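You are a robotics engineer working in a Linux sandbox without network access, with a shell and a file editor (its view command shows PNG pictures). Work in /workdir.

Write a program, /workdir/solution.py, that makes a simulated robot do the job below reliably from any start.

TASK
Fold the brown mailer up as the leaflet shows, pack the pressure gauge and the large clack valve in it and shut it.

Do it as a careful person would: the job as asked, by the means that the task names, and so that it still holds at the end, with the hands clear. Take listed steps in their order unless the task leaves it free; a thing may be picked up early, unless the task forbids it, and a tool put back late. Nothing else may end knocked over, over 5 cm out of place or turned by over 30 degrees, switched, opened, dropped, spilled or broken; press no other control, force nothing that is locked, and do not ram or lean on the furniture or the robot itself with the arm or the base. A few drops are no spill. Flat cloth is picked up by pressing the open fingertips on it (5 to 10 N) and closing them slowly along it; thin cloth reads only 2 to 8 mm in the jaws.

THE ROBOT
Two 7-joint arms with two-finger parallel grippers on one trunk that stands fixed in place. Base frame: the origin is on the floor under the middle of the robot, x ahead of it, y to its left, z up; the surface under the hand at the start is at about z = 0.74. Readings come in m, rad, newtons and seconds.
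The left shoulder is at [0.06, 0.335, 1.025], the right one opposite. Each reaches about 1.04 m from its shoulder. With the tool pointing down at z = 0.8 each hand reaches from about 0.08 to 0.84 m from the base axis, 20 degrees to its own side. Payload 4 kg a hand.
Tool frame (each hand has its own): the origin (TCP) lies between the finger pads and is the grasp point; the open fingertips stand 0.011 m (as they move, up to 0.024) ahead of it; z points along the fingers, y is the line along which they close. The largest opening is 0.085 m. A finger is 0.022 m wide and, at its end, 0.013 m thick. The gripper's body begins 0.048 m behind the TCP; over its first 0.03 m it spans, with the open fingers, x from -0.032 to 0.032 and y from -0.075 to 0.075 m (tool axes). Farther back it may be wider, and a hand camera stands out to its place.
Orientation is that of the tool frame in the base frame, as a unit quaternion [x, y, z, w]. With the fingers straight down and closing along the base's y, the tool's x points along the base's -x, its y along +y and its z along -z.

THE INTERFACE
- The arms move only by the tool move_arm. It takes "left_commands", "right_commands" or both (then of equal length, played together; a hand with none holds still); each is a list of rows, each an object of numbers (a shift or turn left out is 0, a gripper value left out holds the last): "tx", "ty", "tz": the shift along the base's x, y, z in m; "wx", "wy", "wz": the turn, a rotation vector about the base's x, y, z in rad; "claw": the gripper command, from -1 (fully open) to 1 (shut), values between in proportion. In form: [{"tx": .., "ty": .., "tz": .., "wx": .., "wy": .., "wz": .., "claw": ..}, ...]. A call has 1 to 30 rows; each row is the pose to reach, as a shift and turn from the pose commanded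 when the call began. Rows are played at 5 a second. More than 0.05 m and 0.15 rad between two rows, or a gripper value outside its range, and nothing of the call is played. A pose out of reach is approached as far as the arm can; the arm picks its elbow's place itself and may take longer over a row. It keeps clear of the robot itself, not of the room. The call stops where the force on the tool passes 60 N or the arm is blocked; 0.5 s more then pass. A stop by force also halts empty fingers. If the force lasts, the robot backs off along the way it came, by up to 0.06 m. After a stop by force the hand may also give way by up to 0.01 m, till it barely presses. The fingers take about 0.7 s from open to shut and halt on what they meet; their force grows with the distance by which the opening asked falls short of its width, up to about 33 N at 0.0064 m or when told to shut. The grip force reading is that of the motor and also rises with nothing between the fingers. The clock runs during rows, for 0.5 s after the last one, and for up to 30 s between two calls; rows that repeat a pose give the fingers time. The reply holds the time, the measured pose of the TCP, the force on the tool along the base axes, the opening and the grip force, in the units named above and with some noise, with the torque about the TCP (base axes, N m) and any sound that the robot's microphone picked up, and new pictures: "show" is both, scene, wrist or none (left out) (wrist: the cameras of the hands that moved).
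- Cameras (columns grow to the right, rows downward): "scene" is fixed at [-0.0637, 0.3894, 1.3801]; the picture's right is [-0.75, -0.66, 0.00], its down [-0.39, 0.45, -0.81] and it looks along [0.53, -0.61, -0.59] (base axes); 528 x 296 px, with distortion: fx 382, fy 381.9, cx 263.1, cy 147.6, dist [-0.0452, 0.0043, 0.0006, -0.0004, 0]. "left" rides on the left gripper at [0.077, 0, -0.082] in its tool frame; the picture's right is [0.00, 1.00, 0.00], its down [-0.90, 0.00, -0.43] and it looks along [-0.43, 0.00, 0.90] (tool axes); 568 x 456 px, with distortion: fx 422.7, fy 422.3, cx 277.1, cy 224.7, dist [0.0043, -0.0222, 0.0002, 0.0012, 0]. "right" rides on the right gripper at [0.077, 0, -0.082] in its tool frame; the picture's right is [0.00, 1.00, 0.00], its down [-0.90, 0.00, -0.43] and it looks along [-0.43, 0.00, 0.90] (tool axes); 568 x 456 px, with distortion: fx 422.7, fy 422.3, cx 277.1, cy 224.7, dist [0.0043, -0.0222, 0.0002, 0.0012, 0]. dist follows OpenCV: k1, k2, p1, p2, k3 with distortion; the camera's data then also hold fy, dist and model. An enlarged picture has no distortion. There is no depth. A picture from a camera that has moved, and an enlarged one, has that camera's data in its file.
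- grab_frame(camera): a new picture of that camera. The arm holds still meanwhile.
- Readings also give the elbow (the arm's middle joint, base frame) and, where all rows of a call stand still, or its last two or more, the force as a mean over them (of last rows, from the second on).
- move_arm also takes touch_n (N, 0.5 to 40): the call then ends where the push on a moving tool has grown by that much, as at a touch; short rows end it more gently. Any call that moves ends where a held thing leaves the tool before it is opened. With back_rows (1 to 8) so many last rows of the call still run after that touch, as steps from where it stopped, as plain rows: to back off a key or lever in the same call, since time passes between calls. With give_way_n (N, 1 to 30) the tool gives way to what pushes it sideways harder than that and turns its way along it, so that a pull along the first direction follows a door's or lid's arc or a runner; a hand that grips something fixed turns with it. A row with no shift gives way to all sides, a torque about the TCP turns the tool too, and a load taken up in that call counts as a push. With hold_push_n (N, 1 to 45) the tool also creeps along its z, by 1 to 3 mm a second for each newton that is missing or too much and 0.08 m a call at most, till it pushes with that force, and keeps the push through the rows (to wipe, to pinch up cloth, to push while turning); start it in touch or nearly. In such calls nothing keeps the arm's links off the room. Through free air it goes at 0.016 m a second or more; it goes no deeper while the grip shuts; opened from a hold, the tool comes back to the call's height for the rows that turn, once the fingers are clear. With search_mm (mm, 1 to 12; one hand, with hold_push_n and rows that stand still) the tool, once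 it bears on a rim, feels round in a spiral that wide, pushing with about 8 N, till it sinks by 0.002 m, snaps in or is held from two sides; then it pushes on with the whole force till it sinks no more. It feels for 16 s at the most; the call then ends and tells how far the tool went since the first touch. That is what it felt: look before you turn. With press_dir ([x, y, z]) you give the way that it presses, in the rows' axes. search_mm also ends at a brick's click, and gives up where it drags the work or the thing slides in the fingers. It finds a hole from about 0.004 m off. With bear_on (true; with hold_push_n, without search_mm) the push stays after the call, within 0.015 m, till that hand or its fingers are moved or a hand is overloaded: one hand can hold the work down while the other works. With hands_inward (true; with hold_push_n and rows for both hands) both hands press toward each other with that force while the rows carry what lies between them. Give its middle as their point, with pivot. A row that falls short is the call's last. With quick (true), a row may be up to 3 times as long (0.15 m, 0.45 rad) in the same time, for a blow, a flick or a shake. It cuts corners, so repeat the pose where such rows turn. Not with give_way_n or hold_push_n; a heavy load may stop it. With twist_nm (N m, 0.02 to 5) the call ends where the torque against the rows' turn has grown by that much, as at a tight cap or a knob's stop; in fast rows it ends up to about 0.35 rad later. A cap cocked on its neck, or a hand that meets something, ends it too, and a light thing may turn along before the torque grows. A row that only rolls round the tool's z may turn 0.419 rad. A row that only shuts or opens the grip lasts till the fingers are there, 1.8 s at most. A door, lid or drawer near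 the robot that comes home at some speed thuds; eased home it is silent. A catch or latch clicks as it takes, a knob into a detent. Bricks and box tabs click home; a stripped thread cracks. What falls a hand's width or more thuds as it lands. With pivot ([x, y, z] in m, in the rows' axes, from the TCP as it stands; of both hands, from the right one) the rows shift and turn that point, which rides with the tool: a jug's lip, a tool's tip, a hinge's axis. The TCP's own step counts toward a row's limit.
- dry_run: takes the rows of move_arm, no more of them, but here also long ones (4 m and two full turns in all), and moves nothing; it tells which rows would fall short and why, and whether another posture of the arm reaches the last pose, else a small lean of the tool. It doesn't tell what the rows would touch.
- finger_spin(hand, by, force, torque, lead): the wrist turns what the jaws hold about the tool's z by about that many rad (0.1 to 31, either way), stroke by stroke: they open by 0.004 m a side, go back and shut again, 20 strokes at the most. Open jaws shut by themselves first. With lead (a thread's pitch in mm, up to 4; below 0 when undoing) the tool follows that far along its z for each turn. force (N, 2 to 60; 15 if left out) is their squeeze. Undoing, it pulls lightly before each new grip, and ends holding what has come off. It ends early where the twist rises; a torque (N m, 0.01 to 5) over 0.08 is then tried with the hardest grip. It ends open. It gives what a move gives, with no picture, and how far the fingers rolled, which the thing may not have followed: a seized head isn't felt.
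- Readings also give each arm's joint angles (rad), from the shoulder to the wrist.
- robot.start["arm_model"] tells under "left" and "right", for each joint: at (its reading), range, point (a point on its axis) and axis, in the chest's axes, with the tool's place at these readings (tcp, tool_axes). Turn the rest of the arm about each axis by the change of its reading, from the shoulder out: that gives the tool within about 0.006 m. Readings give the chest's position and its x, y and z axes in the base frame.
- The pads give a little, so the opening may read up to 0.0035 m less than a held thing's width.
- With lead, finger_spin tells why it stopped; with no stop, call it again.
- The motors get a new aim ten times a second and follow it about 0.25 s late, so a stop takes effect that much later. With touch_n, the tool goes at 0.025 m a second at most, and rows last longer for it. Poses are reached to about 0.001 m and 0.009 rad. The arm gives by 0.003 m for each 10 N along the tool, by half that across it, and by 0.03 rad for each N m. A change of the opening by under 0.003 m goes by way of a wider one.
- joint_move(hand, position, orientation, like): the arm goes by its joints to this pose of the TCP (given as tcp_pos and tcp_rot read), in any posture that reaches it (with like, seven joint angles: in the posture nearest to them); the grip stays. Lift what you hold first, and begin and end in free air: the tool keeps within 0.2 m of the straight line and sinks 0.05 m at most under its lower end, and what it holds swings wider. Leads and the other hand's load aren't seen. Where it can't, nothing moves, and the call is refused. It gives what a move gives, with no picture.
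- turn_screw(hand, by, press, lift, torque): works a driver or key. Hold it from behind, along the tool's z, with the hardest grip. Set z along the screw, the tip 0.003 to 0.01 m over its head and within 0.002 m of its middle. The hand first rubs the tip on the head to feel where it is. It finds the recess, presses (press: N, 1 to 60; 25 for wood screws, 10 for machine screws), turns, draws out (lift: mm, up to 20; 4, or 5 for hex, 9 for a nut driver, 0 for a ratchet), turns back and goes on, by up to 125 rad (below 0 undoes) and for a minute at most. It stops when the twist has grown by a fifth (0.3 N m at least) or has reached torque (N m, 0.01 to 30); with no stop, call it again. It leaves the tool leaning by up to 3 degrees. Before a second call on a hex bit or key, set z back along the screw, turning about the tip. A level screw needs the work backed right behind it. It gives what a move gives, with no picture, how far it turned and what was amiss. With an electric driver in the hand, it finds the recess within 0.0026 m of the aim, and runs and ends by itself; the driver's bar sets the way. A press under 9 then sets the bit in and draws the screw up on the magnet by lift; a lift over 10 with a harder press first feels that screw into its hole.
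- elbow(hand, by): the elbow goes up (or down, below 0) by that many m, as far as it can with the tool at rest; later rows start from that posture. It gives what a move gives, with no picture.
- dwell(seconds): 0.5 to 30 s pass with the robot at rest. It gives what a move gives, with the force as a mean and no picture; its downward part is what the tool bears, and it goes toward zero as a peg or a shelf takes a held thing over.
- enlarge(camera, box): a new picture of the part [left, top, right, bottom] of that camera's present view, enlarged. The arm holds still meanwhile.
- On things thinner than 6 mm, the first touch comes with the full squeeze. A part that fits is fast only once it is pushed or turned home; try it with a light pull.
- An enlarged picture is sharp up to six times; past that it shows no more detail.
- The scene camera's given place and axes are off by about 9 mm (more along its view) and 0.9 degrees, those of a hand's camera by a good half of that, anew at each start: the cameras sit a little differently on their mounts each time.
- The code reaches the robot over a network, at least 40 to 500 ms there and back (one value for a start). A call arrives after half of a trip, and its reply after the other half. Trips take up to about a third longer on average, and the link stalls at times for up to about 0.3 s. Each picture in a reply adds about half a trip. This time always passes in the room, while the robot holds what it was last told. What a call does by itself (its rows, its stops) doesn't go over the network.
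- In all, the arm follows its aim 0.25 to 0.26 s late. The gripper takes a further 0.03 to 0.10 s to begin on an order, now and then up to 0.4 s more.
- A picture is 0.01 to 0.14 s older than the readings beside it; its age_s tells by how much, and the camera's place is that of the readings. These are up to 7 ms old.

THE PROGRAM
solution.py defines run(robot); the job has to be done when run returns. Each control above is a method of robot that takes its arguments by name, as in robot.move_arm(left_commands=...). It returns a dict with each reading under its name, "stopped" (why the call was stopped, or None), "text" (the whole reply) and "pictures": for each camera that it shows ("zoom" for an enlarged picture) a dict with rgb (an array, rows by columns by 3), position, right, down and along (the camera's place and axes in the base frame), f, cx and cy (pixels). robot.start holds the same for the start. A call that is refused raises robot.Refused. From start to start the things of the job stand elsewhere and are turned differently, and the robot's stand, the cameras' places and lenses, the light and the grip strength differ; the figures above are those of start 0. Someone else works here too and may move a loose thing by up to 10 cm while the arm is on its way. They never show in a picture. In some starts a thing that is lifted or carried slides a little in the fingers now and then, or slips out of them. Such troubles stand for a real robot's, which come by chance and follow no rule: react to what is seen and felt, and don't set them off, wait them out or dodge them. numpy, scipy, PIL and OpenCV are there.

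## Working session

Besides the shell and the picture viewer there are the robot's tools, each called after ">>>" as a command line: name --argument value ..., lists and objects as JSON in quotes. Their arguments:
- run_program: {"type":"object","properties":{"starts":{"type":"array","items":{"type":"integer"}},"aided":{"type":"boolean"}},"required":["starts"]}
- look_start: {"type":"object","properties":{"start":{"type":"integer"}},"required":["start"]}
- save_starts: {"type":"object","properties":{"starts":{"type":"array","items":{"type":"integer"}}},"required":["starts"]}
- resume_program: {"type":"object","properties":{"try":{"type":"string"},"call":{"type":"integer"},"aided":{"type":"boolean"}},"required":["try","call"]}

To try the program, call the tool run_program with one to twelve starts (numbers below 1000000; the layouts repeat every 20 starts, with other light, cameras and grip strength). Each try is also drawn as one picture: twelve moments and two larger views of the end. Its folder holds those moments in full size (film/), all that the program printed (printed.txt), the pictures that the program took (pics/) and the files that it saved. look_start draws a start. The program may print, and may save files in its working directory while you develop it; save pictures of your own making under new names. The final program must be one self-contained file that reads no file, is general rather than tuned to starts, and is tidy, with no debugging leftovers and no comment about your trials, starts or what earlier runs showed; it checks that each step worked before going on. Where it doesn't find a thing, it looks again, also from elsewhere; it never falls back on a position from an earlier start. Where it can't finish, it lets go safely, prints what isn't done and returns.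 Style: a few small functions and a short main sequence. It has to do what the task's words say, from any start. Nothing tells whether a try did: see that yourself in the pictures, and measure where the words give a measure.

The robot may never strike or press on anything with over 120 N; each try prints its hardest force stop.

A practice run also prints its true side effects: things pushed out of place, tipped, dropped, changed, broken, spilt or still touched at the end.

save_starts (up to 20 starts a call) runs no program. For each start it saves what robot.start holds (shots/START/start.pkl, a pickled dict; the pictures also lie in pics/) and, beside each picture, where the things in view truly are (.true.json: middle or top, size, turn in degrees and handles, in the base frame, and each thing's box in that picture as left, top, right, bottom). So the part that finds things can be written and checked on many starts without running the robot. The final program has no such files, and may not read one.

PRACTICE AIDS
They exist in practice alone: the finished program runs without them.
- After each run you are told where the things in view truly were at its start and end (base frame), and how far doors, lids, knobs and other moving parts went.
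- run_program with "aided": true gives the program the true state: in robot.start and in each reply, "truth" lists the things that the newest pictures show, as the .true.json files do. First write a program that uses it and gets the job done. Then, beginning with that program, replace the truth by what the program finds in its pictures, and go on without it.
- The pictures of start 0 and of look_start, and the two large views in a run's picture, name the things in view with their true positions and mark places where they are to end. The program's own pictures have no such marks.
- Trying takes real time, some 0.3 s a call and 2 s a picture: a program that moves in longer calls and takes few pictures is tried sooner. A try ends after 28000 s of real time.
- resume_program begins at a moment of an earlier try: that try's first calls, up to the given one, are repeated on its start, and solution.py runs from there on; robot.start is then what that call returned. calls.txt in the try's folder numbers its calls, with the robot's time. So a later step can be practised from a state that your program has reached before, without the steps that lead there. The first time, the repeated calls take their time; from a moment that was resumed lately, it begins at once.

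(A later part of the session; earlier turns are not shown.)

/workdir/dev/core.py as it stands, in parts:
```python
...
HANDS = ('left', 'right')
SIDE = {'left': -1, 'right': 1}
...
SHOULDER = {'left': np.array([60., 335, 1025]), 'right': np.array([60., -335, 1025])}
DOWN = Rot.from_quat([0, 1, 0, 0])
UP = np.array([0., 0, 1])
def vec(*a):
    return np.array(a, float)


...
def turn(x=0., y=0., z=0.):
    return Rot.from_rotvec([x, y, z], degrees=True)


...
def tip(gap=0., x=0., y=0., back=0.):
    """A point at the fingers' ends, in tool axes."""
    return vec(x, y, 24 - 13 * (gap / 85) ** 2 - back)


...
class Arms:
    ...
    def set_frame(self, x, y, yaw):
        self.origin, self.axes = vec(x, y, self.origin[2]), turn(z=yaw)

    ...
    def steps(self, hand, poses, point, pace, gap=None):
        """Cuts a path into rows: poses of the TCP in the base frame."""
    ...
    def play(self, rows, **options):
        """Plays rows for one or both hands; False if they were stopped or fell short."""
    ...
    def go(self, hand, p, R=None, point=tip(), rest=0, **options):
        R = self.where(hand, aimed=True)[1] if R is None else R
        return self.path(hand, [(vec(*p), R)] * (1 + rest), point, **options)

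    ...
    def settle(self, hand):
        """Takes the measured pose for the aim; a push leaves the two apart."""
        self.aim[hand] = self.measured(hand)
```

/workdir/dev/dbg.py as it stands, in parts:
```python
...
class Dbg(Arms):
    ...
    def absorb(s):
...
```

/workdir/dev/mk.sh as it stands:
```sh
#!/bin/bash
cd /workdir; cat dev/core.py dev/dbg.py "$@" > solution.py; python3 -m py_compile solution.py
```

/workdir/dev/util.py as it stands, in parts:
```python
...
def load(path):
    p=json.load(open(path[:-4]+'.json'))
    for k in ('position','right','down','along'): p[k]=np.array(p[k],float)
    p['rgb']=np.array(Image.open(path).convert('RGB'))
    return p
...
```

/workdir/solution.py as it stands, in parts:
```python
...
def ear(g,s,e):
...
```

View /workdir/runs/059_start10/film.png

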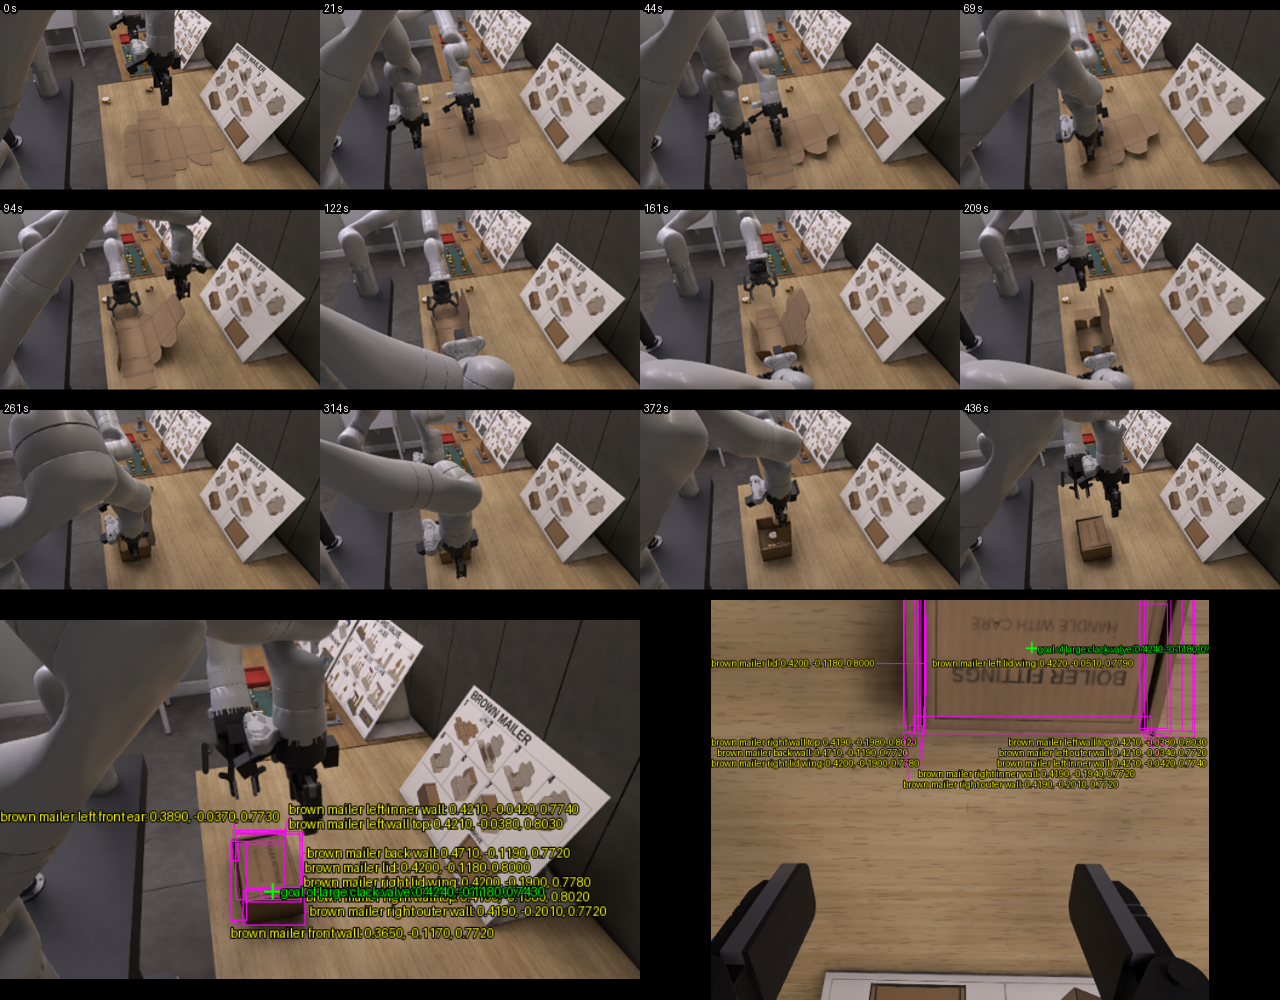

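```bash
cd /workdir; cp solution.py dev/sol059.py
python3 - <<'E'
import pickle,numpy as np
for s in (10,19,1):
    L=pickle.load(open('runs/059_start%d/log.pkl'%s,'rb'))
    print(s)
    for e in L[:16]: print(e['n'],e['tag'],{k:round(v) for k,v in e['A'].items() if abs(v)>1.5},np.round(e['pos'],1),round(e['yaw'],1),np.round(1000*e['right'][0],1))
E
```

```text
10
0 hold {} [1.  0.2 0.7] -0.1 [100.  -30.3 224.3]
1 edge {} [ 0.5 -0.5  0.7] -0.2 [ -21.2 -123.2   24.3]
2 lifted {'B': 14, 'F': 9, 'lo': 2} [ 0.5  1.5 12.7] -0.2 [ -21.2 -115.2   73.8]
3 lifted {'B': 32, 'F': 12, 'lo': 4} [ 0.5  7.5 27.7] -0.2 [-21.2 -91.3 121.3]
4 lifted {'B': 50, 'ro': 3, 'F': 12, 'lo': 5} [-0.4 18.5 39.7] -0.2 [-21.1 -54.  158. ]
5 released {'B': 14, 'ro': 3, 'lo': 3} [-0.5  0.5 12.7] -0.2 [ -21.9 -121.8   75.1]
6 free {'B': 14, 'ro': 3} [-0.5  0.5 12.7] -0.2 [ -22.1 -121.3   75.2]
7 hold {'B': 15} [ 0.7 -2.  -0.3] 0.0 [ -21.5 -122.3   75.4]
8 edge {'B': 15} [ 0.2 -0.4 -0.3] -0.2 [  23.9 -122.7   24.1]
9 lifted {'B': 15, 'F': 15} [ 0.2  0.6 -0.3] -0.2 [  24.  -120.8   40. ]
10 lifted {'B': 15, 'F': 36} [ 0.2  0.6 -0.3] -0.2 [  23.9 -111.7   60. ]
11 released {'B': 15, 'F': 13} [ 0.2  0.6 -0.3] -0.2 [  24.4 -123.5   38.1]
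12 edge {'B': 15, 'F': 13} [ 0.2  0.6 -0.3] -0.2 [  24.  -121.4   25.7]
13 45 {'B': 15, 'F': 37} [ 0.2  0.6 -0.3] -0.2 [  24.1 -111.5   53.9]
14 stop from 145 {'B': 15, 'F': 148, 'rfe': -32, 'lfe': -32} [ 0.2  0.6 -0.3] -0.2 [ 60.7 -19.5  52.7]
15 off {'B': 15, 'F': 88, 'rfe': -15, 'lfe': -15} [ 0.2  0.6 -0.3] -0.2 [ 60.8 -93.7 114. ]
19
0 hold {} [ 0.4 -0.4  0.7] 0.1 [ 99.  -31.  226.9]
1 edge {} [ 0.2 -0.1  0.7] 0.1 [ -22.1 -104.2   27.7]
2 lifted {} [ 0.2 -0.1  0.7] 0.1 [-22.2 -36.1  74.6]
3 lifted {} [ 0.2 -0.1  0.7] 0.1 [-20.3  33.1 100.1]
4 lifted {} [ 0.2 -0.1  0.7] 0.1 [-17.4  78.4 119.9]
5 released {} [ 0.2 -0.1  0.7] 0.1 [ -27.  -119.1   81.2]
6 free {} [-0.8 -0.2  0.7] 0.1 [ -26.9 -118.3   81.1]
7 hold {} [ 0.2  0.1 -0.3] -0.1 [ -26.2 -118.2   81.3]
8 edge {} [ 0.1  0.1 -0.3] 0.0 [  24.  -122.9   24.7]
9 lifted {'F': 17} [ 0.1  0.1 -0.3] 0.0 [  23.9 -120.1   42.3]
10 lifted {'F': 36} [ 0.1  0.1 -0.3] 0.0 [  24.1 -111.5   60.6]
11 released {'F': 13} [ 0.1  0.1 -0.3] 0.0 [  24.4 -124.5   37.2]
12 edge {'F': 13} [ 0.1  0.1 -0.3] 0.0 [  23.6 -121.8   26.6]
13 45 {'F': 37} [ 0.1  0.1 -0.3] 0.0 [  24.  -111.6   54.3]
14 stop from 146 {'rfe': -28, 'F': 147, 'lfe': -28} [ 0.1  0.1 -0.3] 0.0 [ 61.8 -20.1  53.5]
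15 off {'rfe': -13, 'F': 87, 'lfe': -13} [ 0.1  0.1 -0.3] 0.0 [ 61.9 -94.2 114.1]
1
0 hold {} [-0.1  0.3  0.7] 0.1 [ 99.2 -32.3 223.9]
1 edge {} [-0.3  0.   0.7] 0.2 [ -23.9 -123.    24.4]
2 lifted {'B': 14, 'lo': 2, 'F': 9} [ 0.1  2.2 12.7] 0.2 [ -24.  -115.3   73.9]
3 lifted {'B': 32, 'lo': 4, 'F': 12} [-0.3  7.3 27.7] 0.2 [-24.1 -91.3 120.8]
4 lifted {'B': 50, 'lo': 5, 'ro': 3, 'F': 12} [-0.5 18.7 39.7] 0.2 [-24.2 -53.8 157.9]
5 released {'B': 14, 'lo': 3, 'ro': 3} [-0.6  1.  12.7] 0.2 [ -21.8 -121.7   73.9]
6 free {'B': 14, 'ro': 3} [-0.6  1.  13.7] 0.2 [ -22.4 -121.1   74.2]
7 hold {'B': 15} [ 0.4 -1.9 -0.3] 0.1 [ -22.2 -123.    74.5]
8 edge {'B': 15} [ 0.3 -0.  -0.3] 0.4 [  23.8 -122.8   24.8]
9 lifted {'B': 15, 'F': 16} [ 0.3 -0.  -0.3] 0.4 [  24.1 -120.4   41.7]
10 lifted {'B': 15, 'F': 37} [ 0.3 -0.  -0.3] 0.4 [  24.  -110.5   61.6]
11 released {'B': 15, 'F': 14} [ 0.   0.9 -0.3] 0.4 [  23.1 -124.8   37.9]
12 edge {'B': 15, 'F': 14} [ 0.   0.9 -0.3] 0.4 [  24.5 -121.1   25.6]
13 45 {'B': 15, 'F': 38} [ 0.   0.9 -0.3] 0.4 [  25.2 -110.9   53.3]
14 stop from 145 {'B': 15, 'rfe': -29, 'F': 147, 'lfe': -29} [ 0.   0.9 -0.3] 0.4 [ 60.4 -19.9  52.9]
15 off {'B': 15, 'rfe': -14, 'F': 88, 'lfe': -14} [ 0.   0.9 -0.3] 0.4 [ 60.6 -94.3 115.7]
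```

```bash
cd /workdir; python3 - <<'E'
import pickle,numpy as np
np.set_printoptions(precision=3,suppress=True,linewidth=150)
S=pickle.load(open('shots/19/start.pkl','rb'))
print([k for k in S])
m=S['arm_model']; print(m.keys())
for k,v in m['right'].items():
    if k=='joints':
        for j in v: print(j)
    else: print(k,v)
for s in (10,19,1):
    L=pickle.load(open('runs/059_start%d/log.pkl'%s,'rb'))
    for e in L[22:28]: print(s,e['n'],e['tag'],np.array(e['right_q']),np.array(e['left_q']))
for s in range(20):
    S=pickle.load(open('shots/%d/start.pkl'%s,'rb')); print(s,S['left_tcp_pos'],S['right_tcp_pos'],np.array(S['pictures']['scene']['position']),S['chest position'])
E
grep -n "TEXT\|stopped" runs/059_start19/printed.txt runs/059_start10/printed.txt | cut -c1-300
```

```text
['stopped', 'text', 'time', 'left_tcp_pos', 'left_tcp_rot', 'left_ft_force', 'left_wrist_torque', 'left_finger_gap', 'left_gripper_force', 'left_joint angles', 'left_elbow', 'right_tcp_pos', 'right_tcp_rot', 'right_ft_force', 'right_wrist_torque', 'right_finger_gap', 'right_gripper_force', 'right_joint angles', 'right_elbow', 'chest position', 'chest axes', 'pictures', 'arm_model']
dict_keys(['left', 'right'])
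at [-0.09966, 0.5894, -0.7552, 1.4296, 0.40858, 1.28299, 2.45533]
range [[-3.05433, 3.05433], [-2.19911, 2.19911], [-3.05433, 3.05433], [0.03491, 2.53073], [-3.05433, 3.05433], [-2.04204, 2.04204], [-3.05433, 3.05433]]
point [[0.06, -0.33, -0.1284], [0.0595, -0.3353, 0.0], [0.1752, -0.3533, 0.1749], [0.2884, -0.36, 0.3522], [0.4398, -0.2283, 0.2955], [0.5183, -0.1638, 0.2654], [0.5182, -0.1636, 0.0979]]
axis [[0.0, 0.0, 1.0], [0.0995, 0.995, 0.0], [-0.5531, 0.0553, -0.8313], [-0.4945, 0.7812, 0.381], [-0.7416, -0.6078, 0.2838], [-0.6339, 0.7734, 0.0], [-0.0001, -0.0001, 1.0]]
slides [False, False, False, False, False, False, False]
tcp [0.5182, -0.1636, -0.0441]
tool_axes [[-1.0, -0.0003, -0.0001], [-0.0003, 1.0, 0.0001], [0.0001, 0.0001, -1.0]]
10 22 to 128 [ 0.461  0.642 -0.138  1.796  0.113  0.721 -0.656] [-0.393  1.178 -0.874  2.129  0.424 -0.014  1.126]
10 23 stop from 140 [ 0.478  0.668 -0.12   1.855  0.126  0.62  -0.677] [-0.393  1.178 -0.874  2.129  0.424 -0.016  1.126]
10 24 off [ 0.393  0.726 -0.113  0.871  0.072  1.548 -0.483] [-0.393  1.178 -0.874  2.131  0.424 -0.016  1.126]
10 25 ear a [-0.965  1.038 -0.742  2.211 -0.218  0.405  2.187] [-0.391  1.176 -0.874  2.128  0.422 -0.012  1.124]
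10 26 ear b [-0.913  1.241 -0.834  2.176 -0.281  0.33   2.231] [-0.391  1.176 -0.874  2.128  0.422 -0.01   1.124]
10 27 off [-0.976  0.997 -0.744  2.124 -0.216  0.529  2.171] [-0.391  1.176 -0.874  2.129  0.422 -0.012  1.124]
19 22 to 128 [ 0.4    0.632 -0.265  1.868  0.243  0.679 -0.949] [-0.401  1.183 -0.88   2.049  0.017  0.171  1.641]
19 23 stop from 148 [ 0.421  0.654 -0.246  1.911  0.257  0.609 -0.972] [-0.401  1.183 -0.881  2.049  0.017  0.171  1.641]
19 24 off [ 0.286  0.653 -0.286  1.028  0.169  1.484 -0.672] [-0.401  1.183 -0.881  2.049  0.017  0.171  1.639]
19 25 ear a [-1.545  1.464 -1.672  2.342  0.899  0.979  0.815] [-0.401  1.183 -0.881  2.047  0.017  0.173  1.639]
19 26 ear b [-1.171  1.639 -1.196  2.405  1.628  0.435  0.326] [-0.401  1.183 -0.881  2.049  0.017  0.171  1.639]
19 27 off [-1.356  1.485 -1.349  2.377  1.22   0.661  0.654] [-0.401  1.183 -0.881  2.049  0.019  0.171  1.639]
1 22 to 128 [ 0.482  0.651 -0.087  1.768  0.079  0.733 -0.887] [-0.372  1.258 -0.941  1.728  0.201  0.545  1.562]
1 23 stop from 140 [ 0.499  0.679 -0.075  1.817  0.084  0.653 -0.904] [-0.372  1.258 -0.941  1.728  0.201  0.543  1.562]
1 24 off [ 0.34   0.7   -0.054  0.913  0.038  1.538 -0.663] [-0.372  1.258 -0.942  1.728  0.201  0.543  1.562]
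1 25 ear a [-1.491  0.963 -1.112  2.529  0.255  0.297  1.567] [-0.372  1.258 -0.942  1.728  0.199  0.543  1.562]
1 26 ear b [-0.963  1.342 -0.859  2.431  0.447 -0.188  1.417] [-0.372  1.258 -0.942  1.728  0.201  0.543  1.562]
1 27 off [-1.166  1.108 -0.92   2.428  0.429  0.087  1.393] [-0.372  1.258 -0.942  1.728  0.201  0.543  1.562]
0 [0.4276, 0.169, 1.0727] [0.5255, -0.3419, 1.0201] [-0.064  0.389  1.38 ] [0.0002, -0.0, 1.0248]
1 [0.5214, 0.2859, 0.9977] [0.5172, -0.1667, 1.0283] [ 0.302 -0.744  1.348] [-0.0001, 0.0, 1.0247]
2 [0.5433, 0.0174, 1.0691] [0.4199, -0.4149, 1.0807] [ 0.067 -0.966  1.707] [-0.0001, -0.0, 1.0248]
3 [0.5018, 0.2085, 1.0581] [0.4982, -0.218, 1.0457] [ 0.161 -0.957  1.69 ] [-0.0001, -0.0001, 1.0247]
4 [0.5358, 0.089, 0.9883] [0.4874, -0.4112, 1.0011] [-0.174 -0.957  1.534] [0.0001, -0.0001, 1.025]
5 [0.4629, 0.2848, 1.0618] [0.5203, -0.157, 0.9869] [ 0.269 -0.622  1.5  ] [0.0, 0.0001, 1.0247]
6 [0.4521, 0.084, 1.0736] [0.5428, -0.3975, 0.9999] [ 0.075 -0.631  1.437] [-0.0, -0.0, 1.0248]
7 [0.4926, 0.2295, 1.0598] [0.5006, -0.2116, 1.0435] [-0.069  0.436  1.464] [0.0001, -0.0, 1.0247]
8 [0.4555, 0.2965, 1.0611] [0.5155, -0.1721, 1.0205] [-0.266 -0.611  1.753] [0.0, 0.0001, 1.025]
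9 [0.5057, 0.1993, 1.0388] [0.4695, -0.2738, 1.0723] [ 0.284 -0.732  1.497] [0.0002, -0.0002, 1.0248]
10 [0.4968, 0.2212, 0.9883] [0.5085, -0.1921, 1.0177] [ 0.357 -0.724  1.428] [0.0001, 0.0002, 1.0248]
11 [0.4339, 0.1521, 1.0637] [0.493, -0.2298, 1.0467] [ 0.268 -0.768  1.337] [-0.0, 0.0001, 1.0248]
12 [0.5282, 0.1276, 1.023] [0.4947, -0.2257, 1.0338] [0.032 0.303 1.621] [-0.0001, 0.0, 1.0247]
13 [0.3759, 0.0182, 0.9924] [0.5268, -0.5319, 1.0306] [ 0.201 -0.734  1.53 ] [-0.0001, -0.0, 1.0246]
14 [0.4225, 0.1811, 1.0654] [0.5217, -0.1513, 1.0093] [ 0.229 -0.846  1.707] [-0.0002, -0.0, 1.0248]
15 [0.4531, 0.2998, 1.0832] [0.4378, -0.1407, 1.0576] [0.122 0.612 1.472] [-0.0, -0.0001, 1.0247]
16 [0.4522, 0.4345, 1.0464] [0.4545, -0.0692, 1.0771] [ 0.166 -0.552  1.558] [-0.0, -0.0002, 1.0248]
17 [0.4252, 0.175, 1.0814] [0.5244, -0.1411, 0.9932] [0.137 0.62  1.351] [0.0001, -0.0001, 1.0248]
18 [0.4483, 0.1022, 1.0338] [0.5087, -0.3666, 0.9888] [ 0.196 -0.962  1.687] [0.0, -0.0001, 1.0249]
19 [0.557, 0.2878, 0.9859] [0.5183, -0.1636, 0.9808] [ 0.079 -0.958  1.521] [0.0, -0.0, 1.0248]
runs/059_start19/printed.txt:5:   TEXT the right upper arm leant on something, up to 68 N
runs/059_start19/printed.txt:6:   stopped: stopped in row 4 (right hand): the arm was blocked (upper arm on something 
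runs/059_start10/printed.txt:9:   stopped: stopped in row 4 (left hand): the held thing left the tool; the commanded p
runs/059_start10/printed.txt:16:   stopped: stopped in row 4 (right hand): the held thing left the tool; the commanded 
runs/059_start10/printed.txt:29:   stopped: stopped in row 8 (right hand): the held thing left the tool; the commanded 
runs/059_start10/printed.txt:35:   stopped: stopped in row 2 (left hand): the held thing left the tool; the commanded p
runs/059_start10/printed.txt:37:   TEXT heard: click
runs/059_start10/printed.txt:50:   TEXT heard: click
runs/059_start10/printed.txt:69:   stopped: stopped in row 4 (right hand): the held thing left the tool; the commanded 
```

View /workdir/runs/059_start19/film.png

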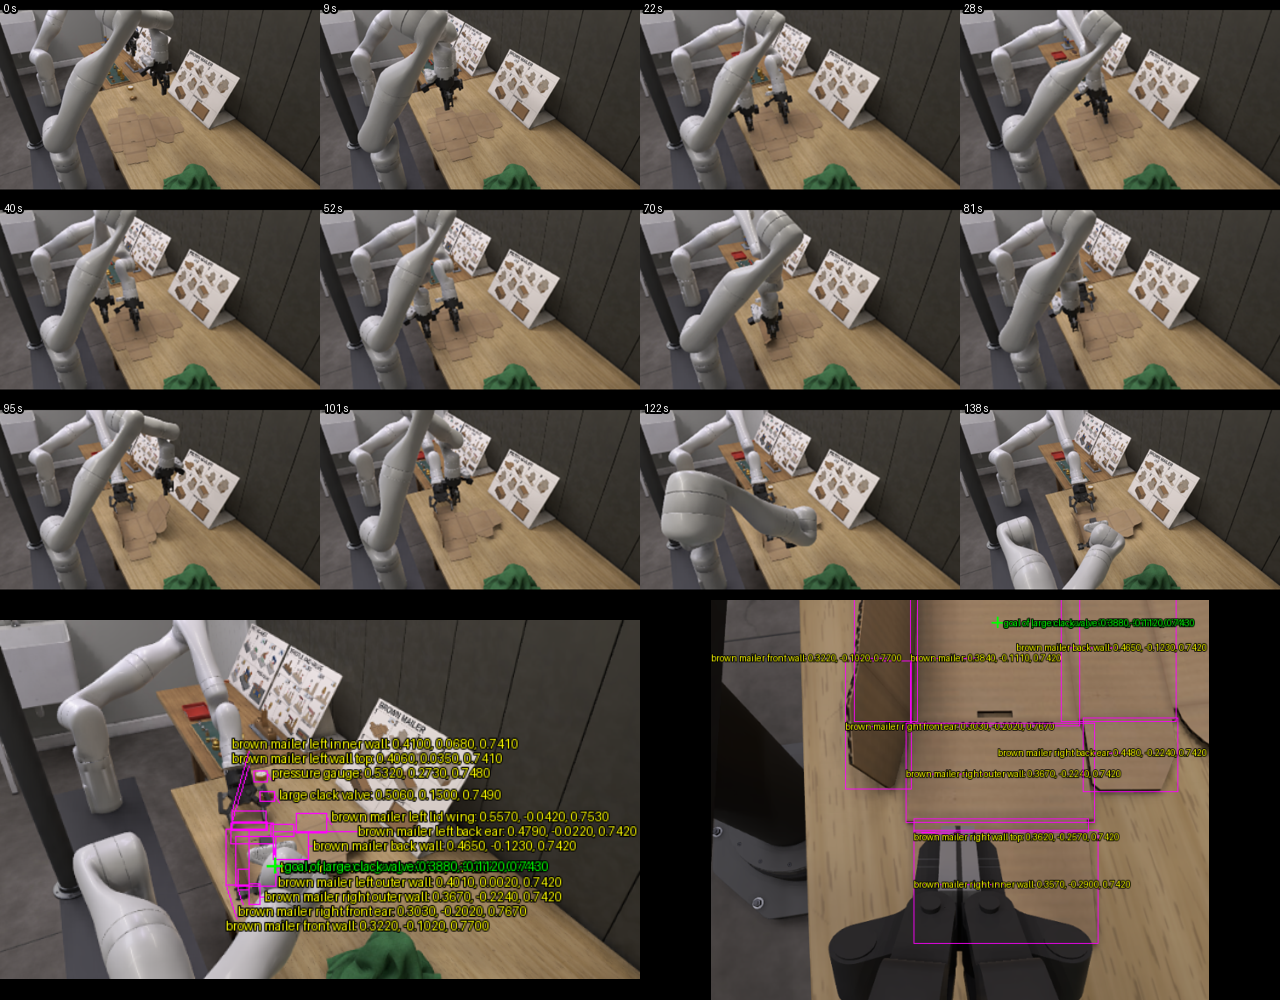

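```bash
cd /workdir; python3 - <<'E'
import pickle,numpy as np
from scipy.spatial.transform import Rotation as Rot
L=pickle.load(open('runs/059_start10/log.pkl','rb'))
SH={'left':np.array([60,335,1025.]),'right':np.array([60,-335,1025.])}
W={h:np.array([1000*e[h][0]-310*Rot.from_quat(e[h][1]).apply([0,0,1]) for e in L]) for h in SH}
tags=[e['tag'] for e in L]
for xc in (370,390,410,440):
  for yc in (-60,-120,-180,-240,-280):
    o=''
    for h in SH:
        w=W[h]; B=np.c_[xc+w[:,1],yc-w[:,0],740+w[:,2]]; d=np.linalg.norm(B-SH[h],axis=1)
        o+=' | %s min %3.0f %-8s max %3.0f %-8s'%(h[0],d.min(),tags[d.argmin()][:8],d.max(),tags[d.argmax()][:8])
    print(xc,yc,o)
E
python3 - <<'E'
import json,glob,numpy as np
for s in range(20):
    T={}
    for f in glob.glob('/workdir/shots/%d/pics/*.true.json'%s):
        d=json.load(open(f)); d=d if isinstance(d,list) else d.get('things',d)
        for x in d: T[x['name']]=x
    print(s,[(n[:9],T[n].get('centre'),T[n].get('size') if n!='whistle bowl' else '') for n in ('whistle bowl','green t-shirt','mailer leaflet') if n in T])
E
```

```text
370 -60  | l min 265 ear a    max 567 trimB    | r min 279 ear a    max 668 behind  
370 -120  | l min 280 ear a    max 607 trimB    | r min 261 off      max 642 behind  
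370 -180  | l min 305 ear a    max 650 trimB    | r min 232 released max 620 behind  
370 -240  | l min 340 ear a    max 696 trimB    | r min 204 released max 604 behind  
370 -280  | l min 366 ear a    max 727 trimB    | r min 194 released max 596 behind  
390 -60  | l min 285 ear a    max 580 trimB    | r min 298 ear a    max 686 behind  
390 -120  | l min 298 ear a    max 619 trimB    | r min 278 off      max 660 behind  
390 -180  | l min 323 ear a    max 662 trimB    | r min 247 released max 639 behind  
390 -240  | l min 355 ear a    max 706 trimB    | r min 222 released max 623 behind  
390 -280  | l min 381 ear a    max 737 trimB    | r min 213 released max 616 behind  
410 -60  | l min 305 ear a    max 594 trimB    | r min 315 off      max 703 behind  
410 -120  | l min 317 ear a    max 632 trimB    | r min 295 off      max 678 behind  
410 -180  | l min 340 ear a    max 673 trimB    | r min 264 released max 658 behind  
410 -240  | l min 371 ear a    max 717 trimB    | r min 240 released max 643 behind  
410 -280  | l min 396 ear a    max 748 trimB    | r min 232 released max 635 behind  
440 -60  | l min 334 ear a    max 614 trimB    | r min 340 off      max 730 behind  
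440 -120  | l min 346 ear a    max 651 trimB    | r min 321 released max 706 behind  
440 -180  | l min 367 ear a    max 692 trimB    | r min 290 released max 687 behind  
440 -240  | l min 396 ear a    max 735 trimB    | r min 268 released max 672 behind  
440 -280  | l min 419 ear a    max 765 trimB    | r min 260 released max 665 behind  
0 [('whistle b', [0.477, 0.345, 0.799], ''), ('mailer le', [0.773, -0.135, 0.873], [0.42, 0.193, 0.265])]
1 [('whistle b', [0.527, 0.395, 0.799], '')]
2 [('whistle b', [0.527, 0.245, 0.799], '')]
3 [('whistle b', [0.627, 0.295, 0.799], '')]
4 [('whistle b', [0.477, 0.245, 0.799], '')]
5 [('whistle b', [0.527, 0.395, 0.799], '')]
6 [('green t-s', [0.407, -0.609, 0.773], None), ('mailer le', [0.773, -0.165, 0.873], [0.42, 0.193, 0.265])]
7 [('whistle b', [0.527, 0.295, 0.799], '')]
8 [('whistle b', [0.477, 0.395, 0.799], ''), ('mailer le', [0.773, -0.118, 0.873], [0.42, 0.193, 0.265])]
9 [('whistle b', [0.577, 0.245, 0.799], '')]
10 [('whistle b', [0.577, 0.395, 0.799], '')]
11 []
12 [('whistle b', [0.477, 0.295, 0.799], '')]
13 [('whistle b', [0.477, 0.245, 0.799], ''), ('green t-s', [0.407, -0.709, 0.773], None)]
14 []
15 [('whistle b', [0.477, 0.345, 0.799], '')]
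16 [('whistle b', [0.527, 0.445, 0.799], '')]
17 []
18 [('whistle b', [0.527, 0.245, 0.799], '')]
19 [('whistle b', [0.527, 0.395, 0.799], '')]
```

```bash
cd /workdir
python3 - <<'E'
import pickle,numpy as np,cv2
from PIL import Image
ims=[]
for s,c in ((0,'left'),(3,'right'),(7,'left'),(9,'left'),(12,'left'),(18,'right')):
    p=pickle.load(open('shots/%d/start.pkl'%s,'rb'))['pictures'][c]
    if s==0: print({k:(v if k!='rgb' else v.shape) for k,v in p.items()})
    I=np.log(cv2.GaussianBlur(p['rgb'].astype(np.float32),(0,0),1)+2)
    m=I[...,0]+I[...,2]-2*I[...,1]; sat=I[...,0]-I[...,2]
    col=lambda a,lo,hi:cv2.applyColorMap(np.clip((a-lo)/(hi-lo)*255,0,255).astype(np.uint8),cv2.COLORMAP_TURBO)[...,::-1]
    ims.append(np.vstack([cv2.resize(x,(270,217),interpolation=cv2.INTER_AREA) for x in (p['rgb'],col(m,-0.4,0.15),col(sat,0,1.2))]))
Image.fromarray(np.hstack(ims)).save('my/a.png')
E
```

```text
{'position': array([0.3502, 0.1684, 1.1537]), 'right': array([-1.3e-03,  1.0e+00,  3.0e-04]), 'down': array([0.9024, 0.0011, 0.4307]), 'along': array([ 4.307e-01,  8.000e-04, -9.024e-01]), 'f': 422.7, 'cx': 277.1, 'cy': 224.7, 'fy': 422.3, 'dist': array([ 0.0043, -0.0222,  0.0002,  0.0012,  0.    ]), 'model': 'radial', 'age_s': 0.036, 'rgb': (456, 568, 3)}
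```

View /workdir/my/a.png

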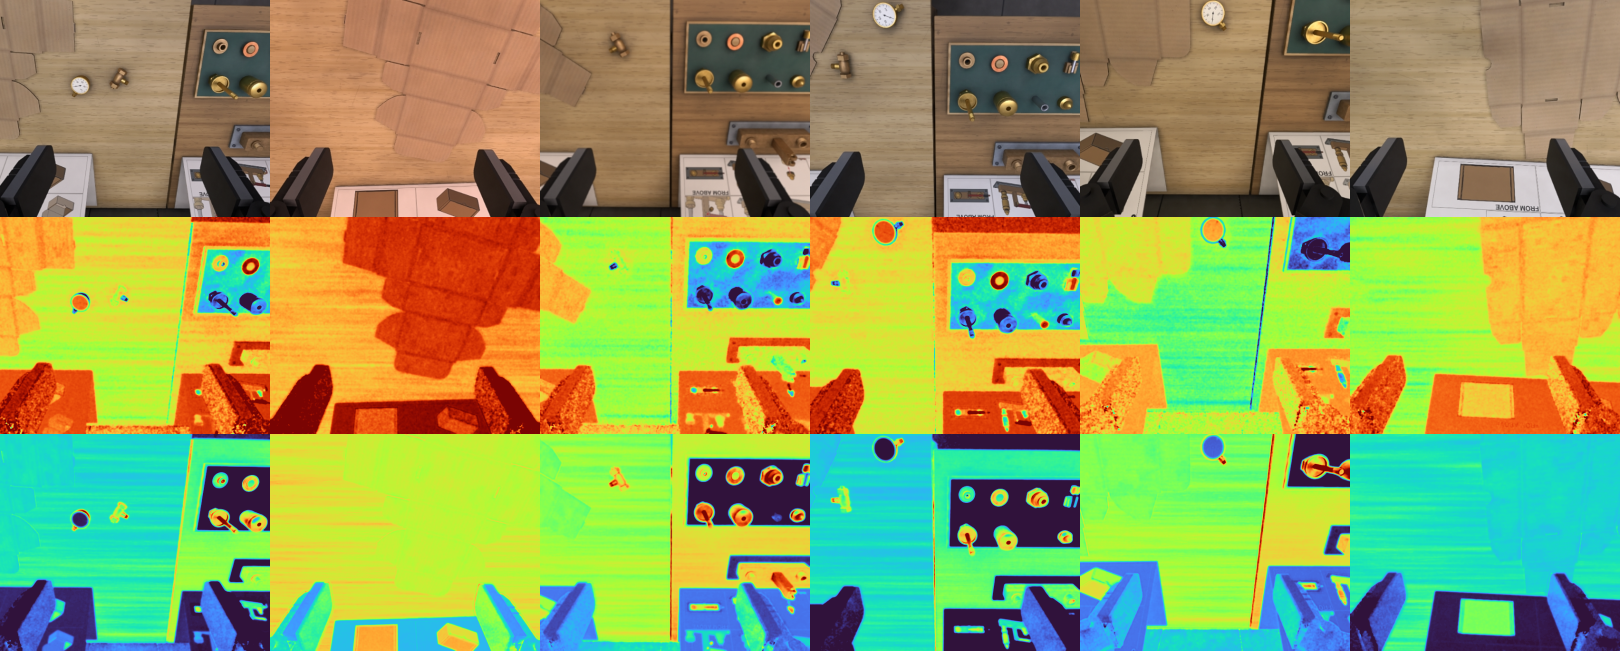

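```bash
cd /workdir; cat > dev/v1.py <<'E'
def reachable(hand, p):
    wrist = vec(*p) + 334 * UP + vec(0, 0, 740) - SHOULDER[hand]
    flat = np.hypot(*wrist[:2])
    return vec(*p) - wrist * [1, 1, 0] * max(0, 1 - np.sqrt(670 ** 2 - wrist[2] ** 2) / flat)

def run(robot):
    g=Dbg(robot); g.set_frame(0,0,0); shots=[]
    def shoot(tag,poses):
        rows={h:g.steps(h,[(reachable(h,p),turn(z=s)*DOWN)]*2,tip(),40,85) for h,(p,s) in poses.items()}
        g.play(rows)
        g.reply=robot.move_arm(**{h+'_commands':[{}] for h in poses},show='wrist'); g.absorb()
        shots.append((tag,g.reply['pictures'],dict(g.things)))
    for x in (300,520):
        shoot('survey',{'left':((x,130,340),0),'right':((x,-270,340),0)})
    b=g.things['brown mailer']; c=1000*vec(*b['centre'])*[1,1,0]+turn(z=b['yaw']).apply([0,45,0])
    for dx,z,s in ((-60,280,0),(40,280,180),(0,200,270)):
        shoot('cal',{h:(c+[dx,-SIDE[h]*170,z],-SIDE[h]*s) for h in HANDS})
    shoot('cal',{h:(c+[-40,-SIDE[h]*190,200],0) for h in HANDS})
    g.go('right',[420,-380,300],DOWN)
    for n in ('pressure gauge','large clack valve'):
        if n in g.things:
            p=1000*vec(*g.things[n]['centre'])*[1,1,0]
            shoot(n,{'left':(p+[20,0,110],0)})
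    pickle.dump(shots,open('shots.pkl','wb'))
E
dev/mk.sh dev/v1.py
```

```text
(no output)
```

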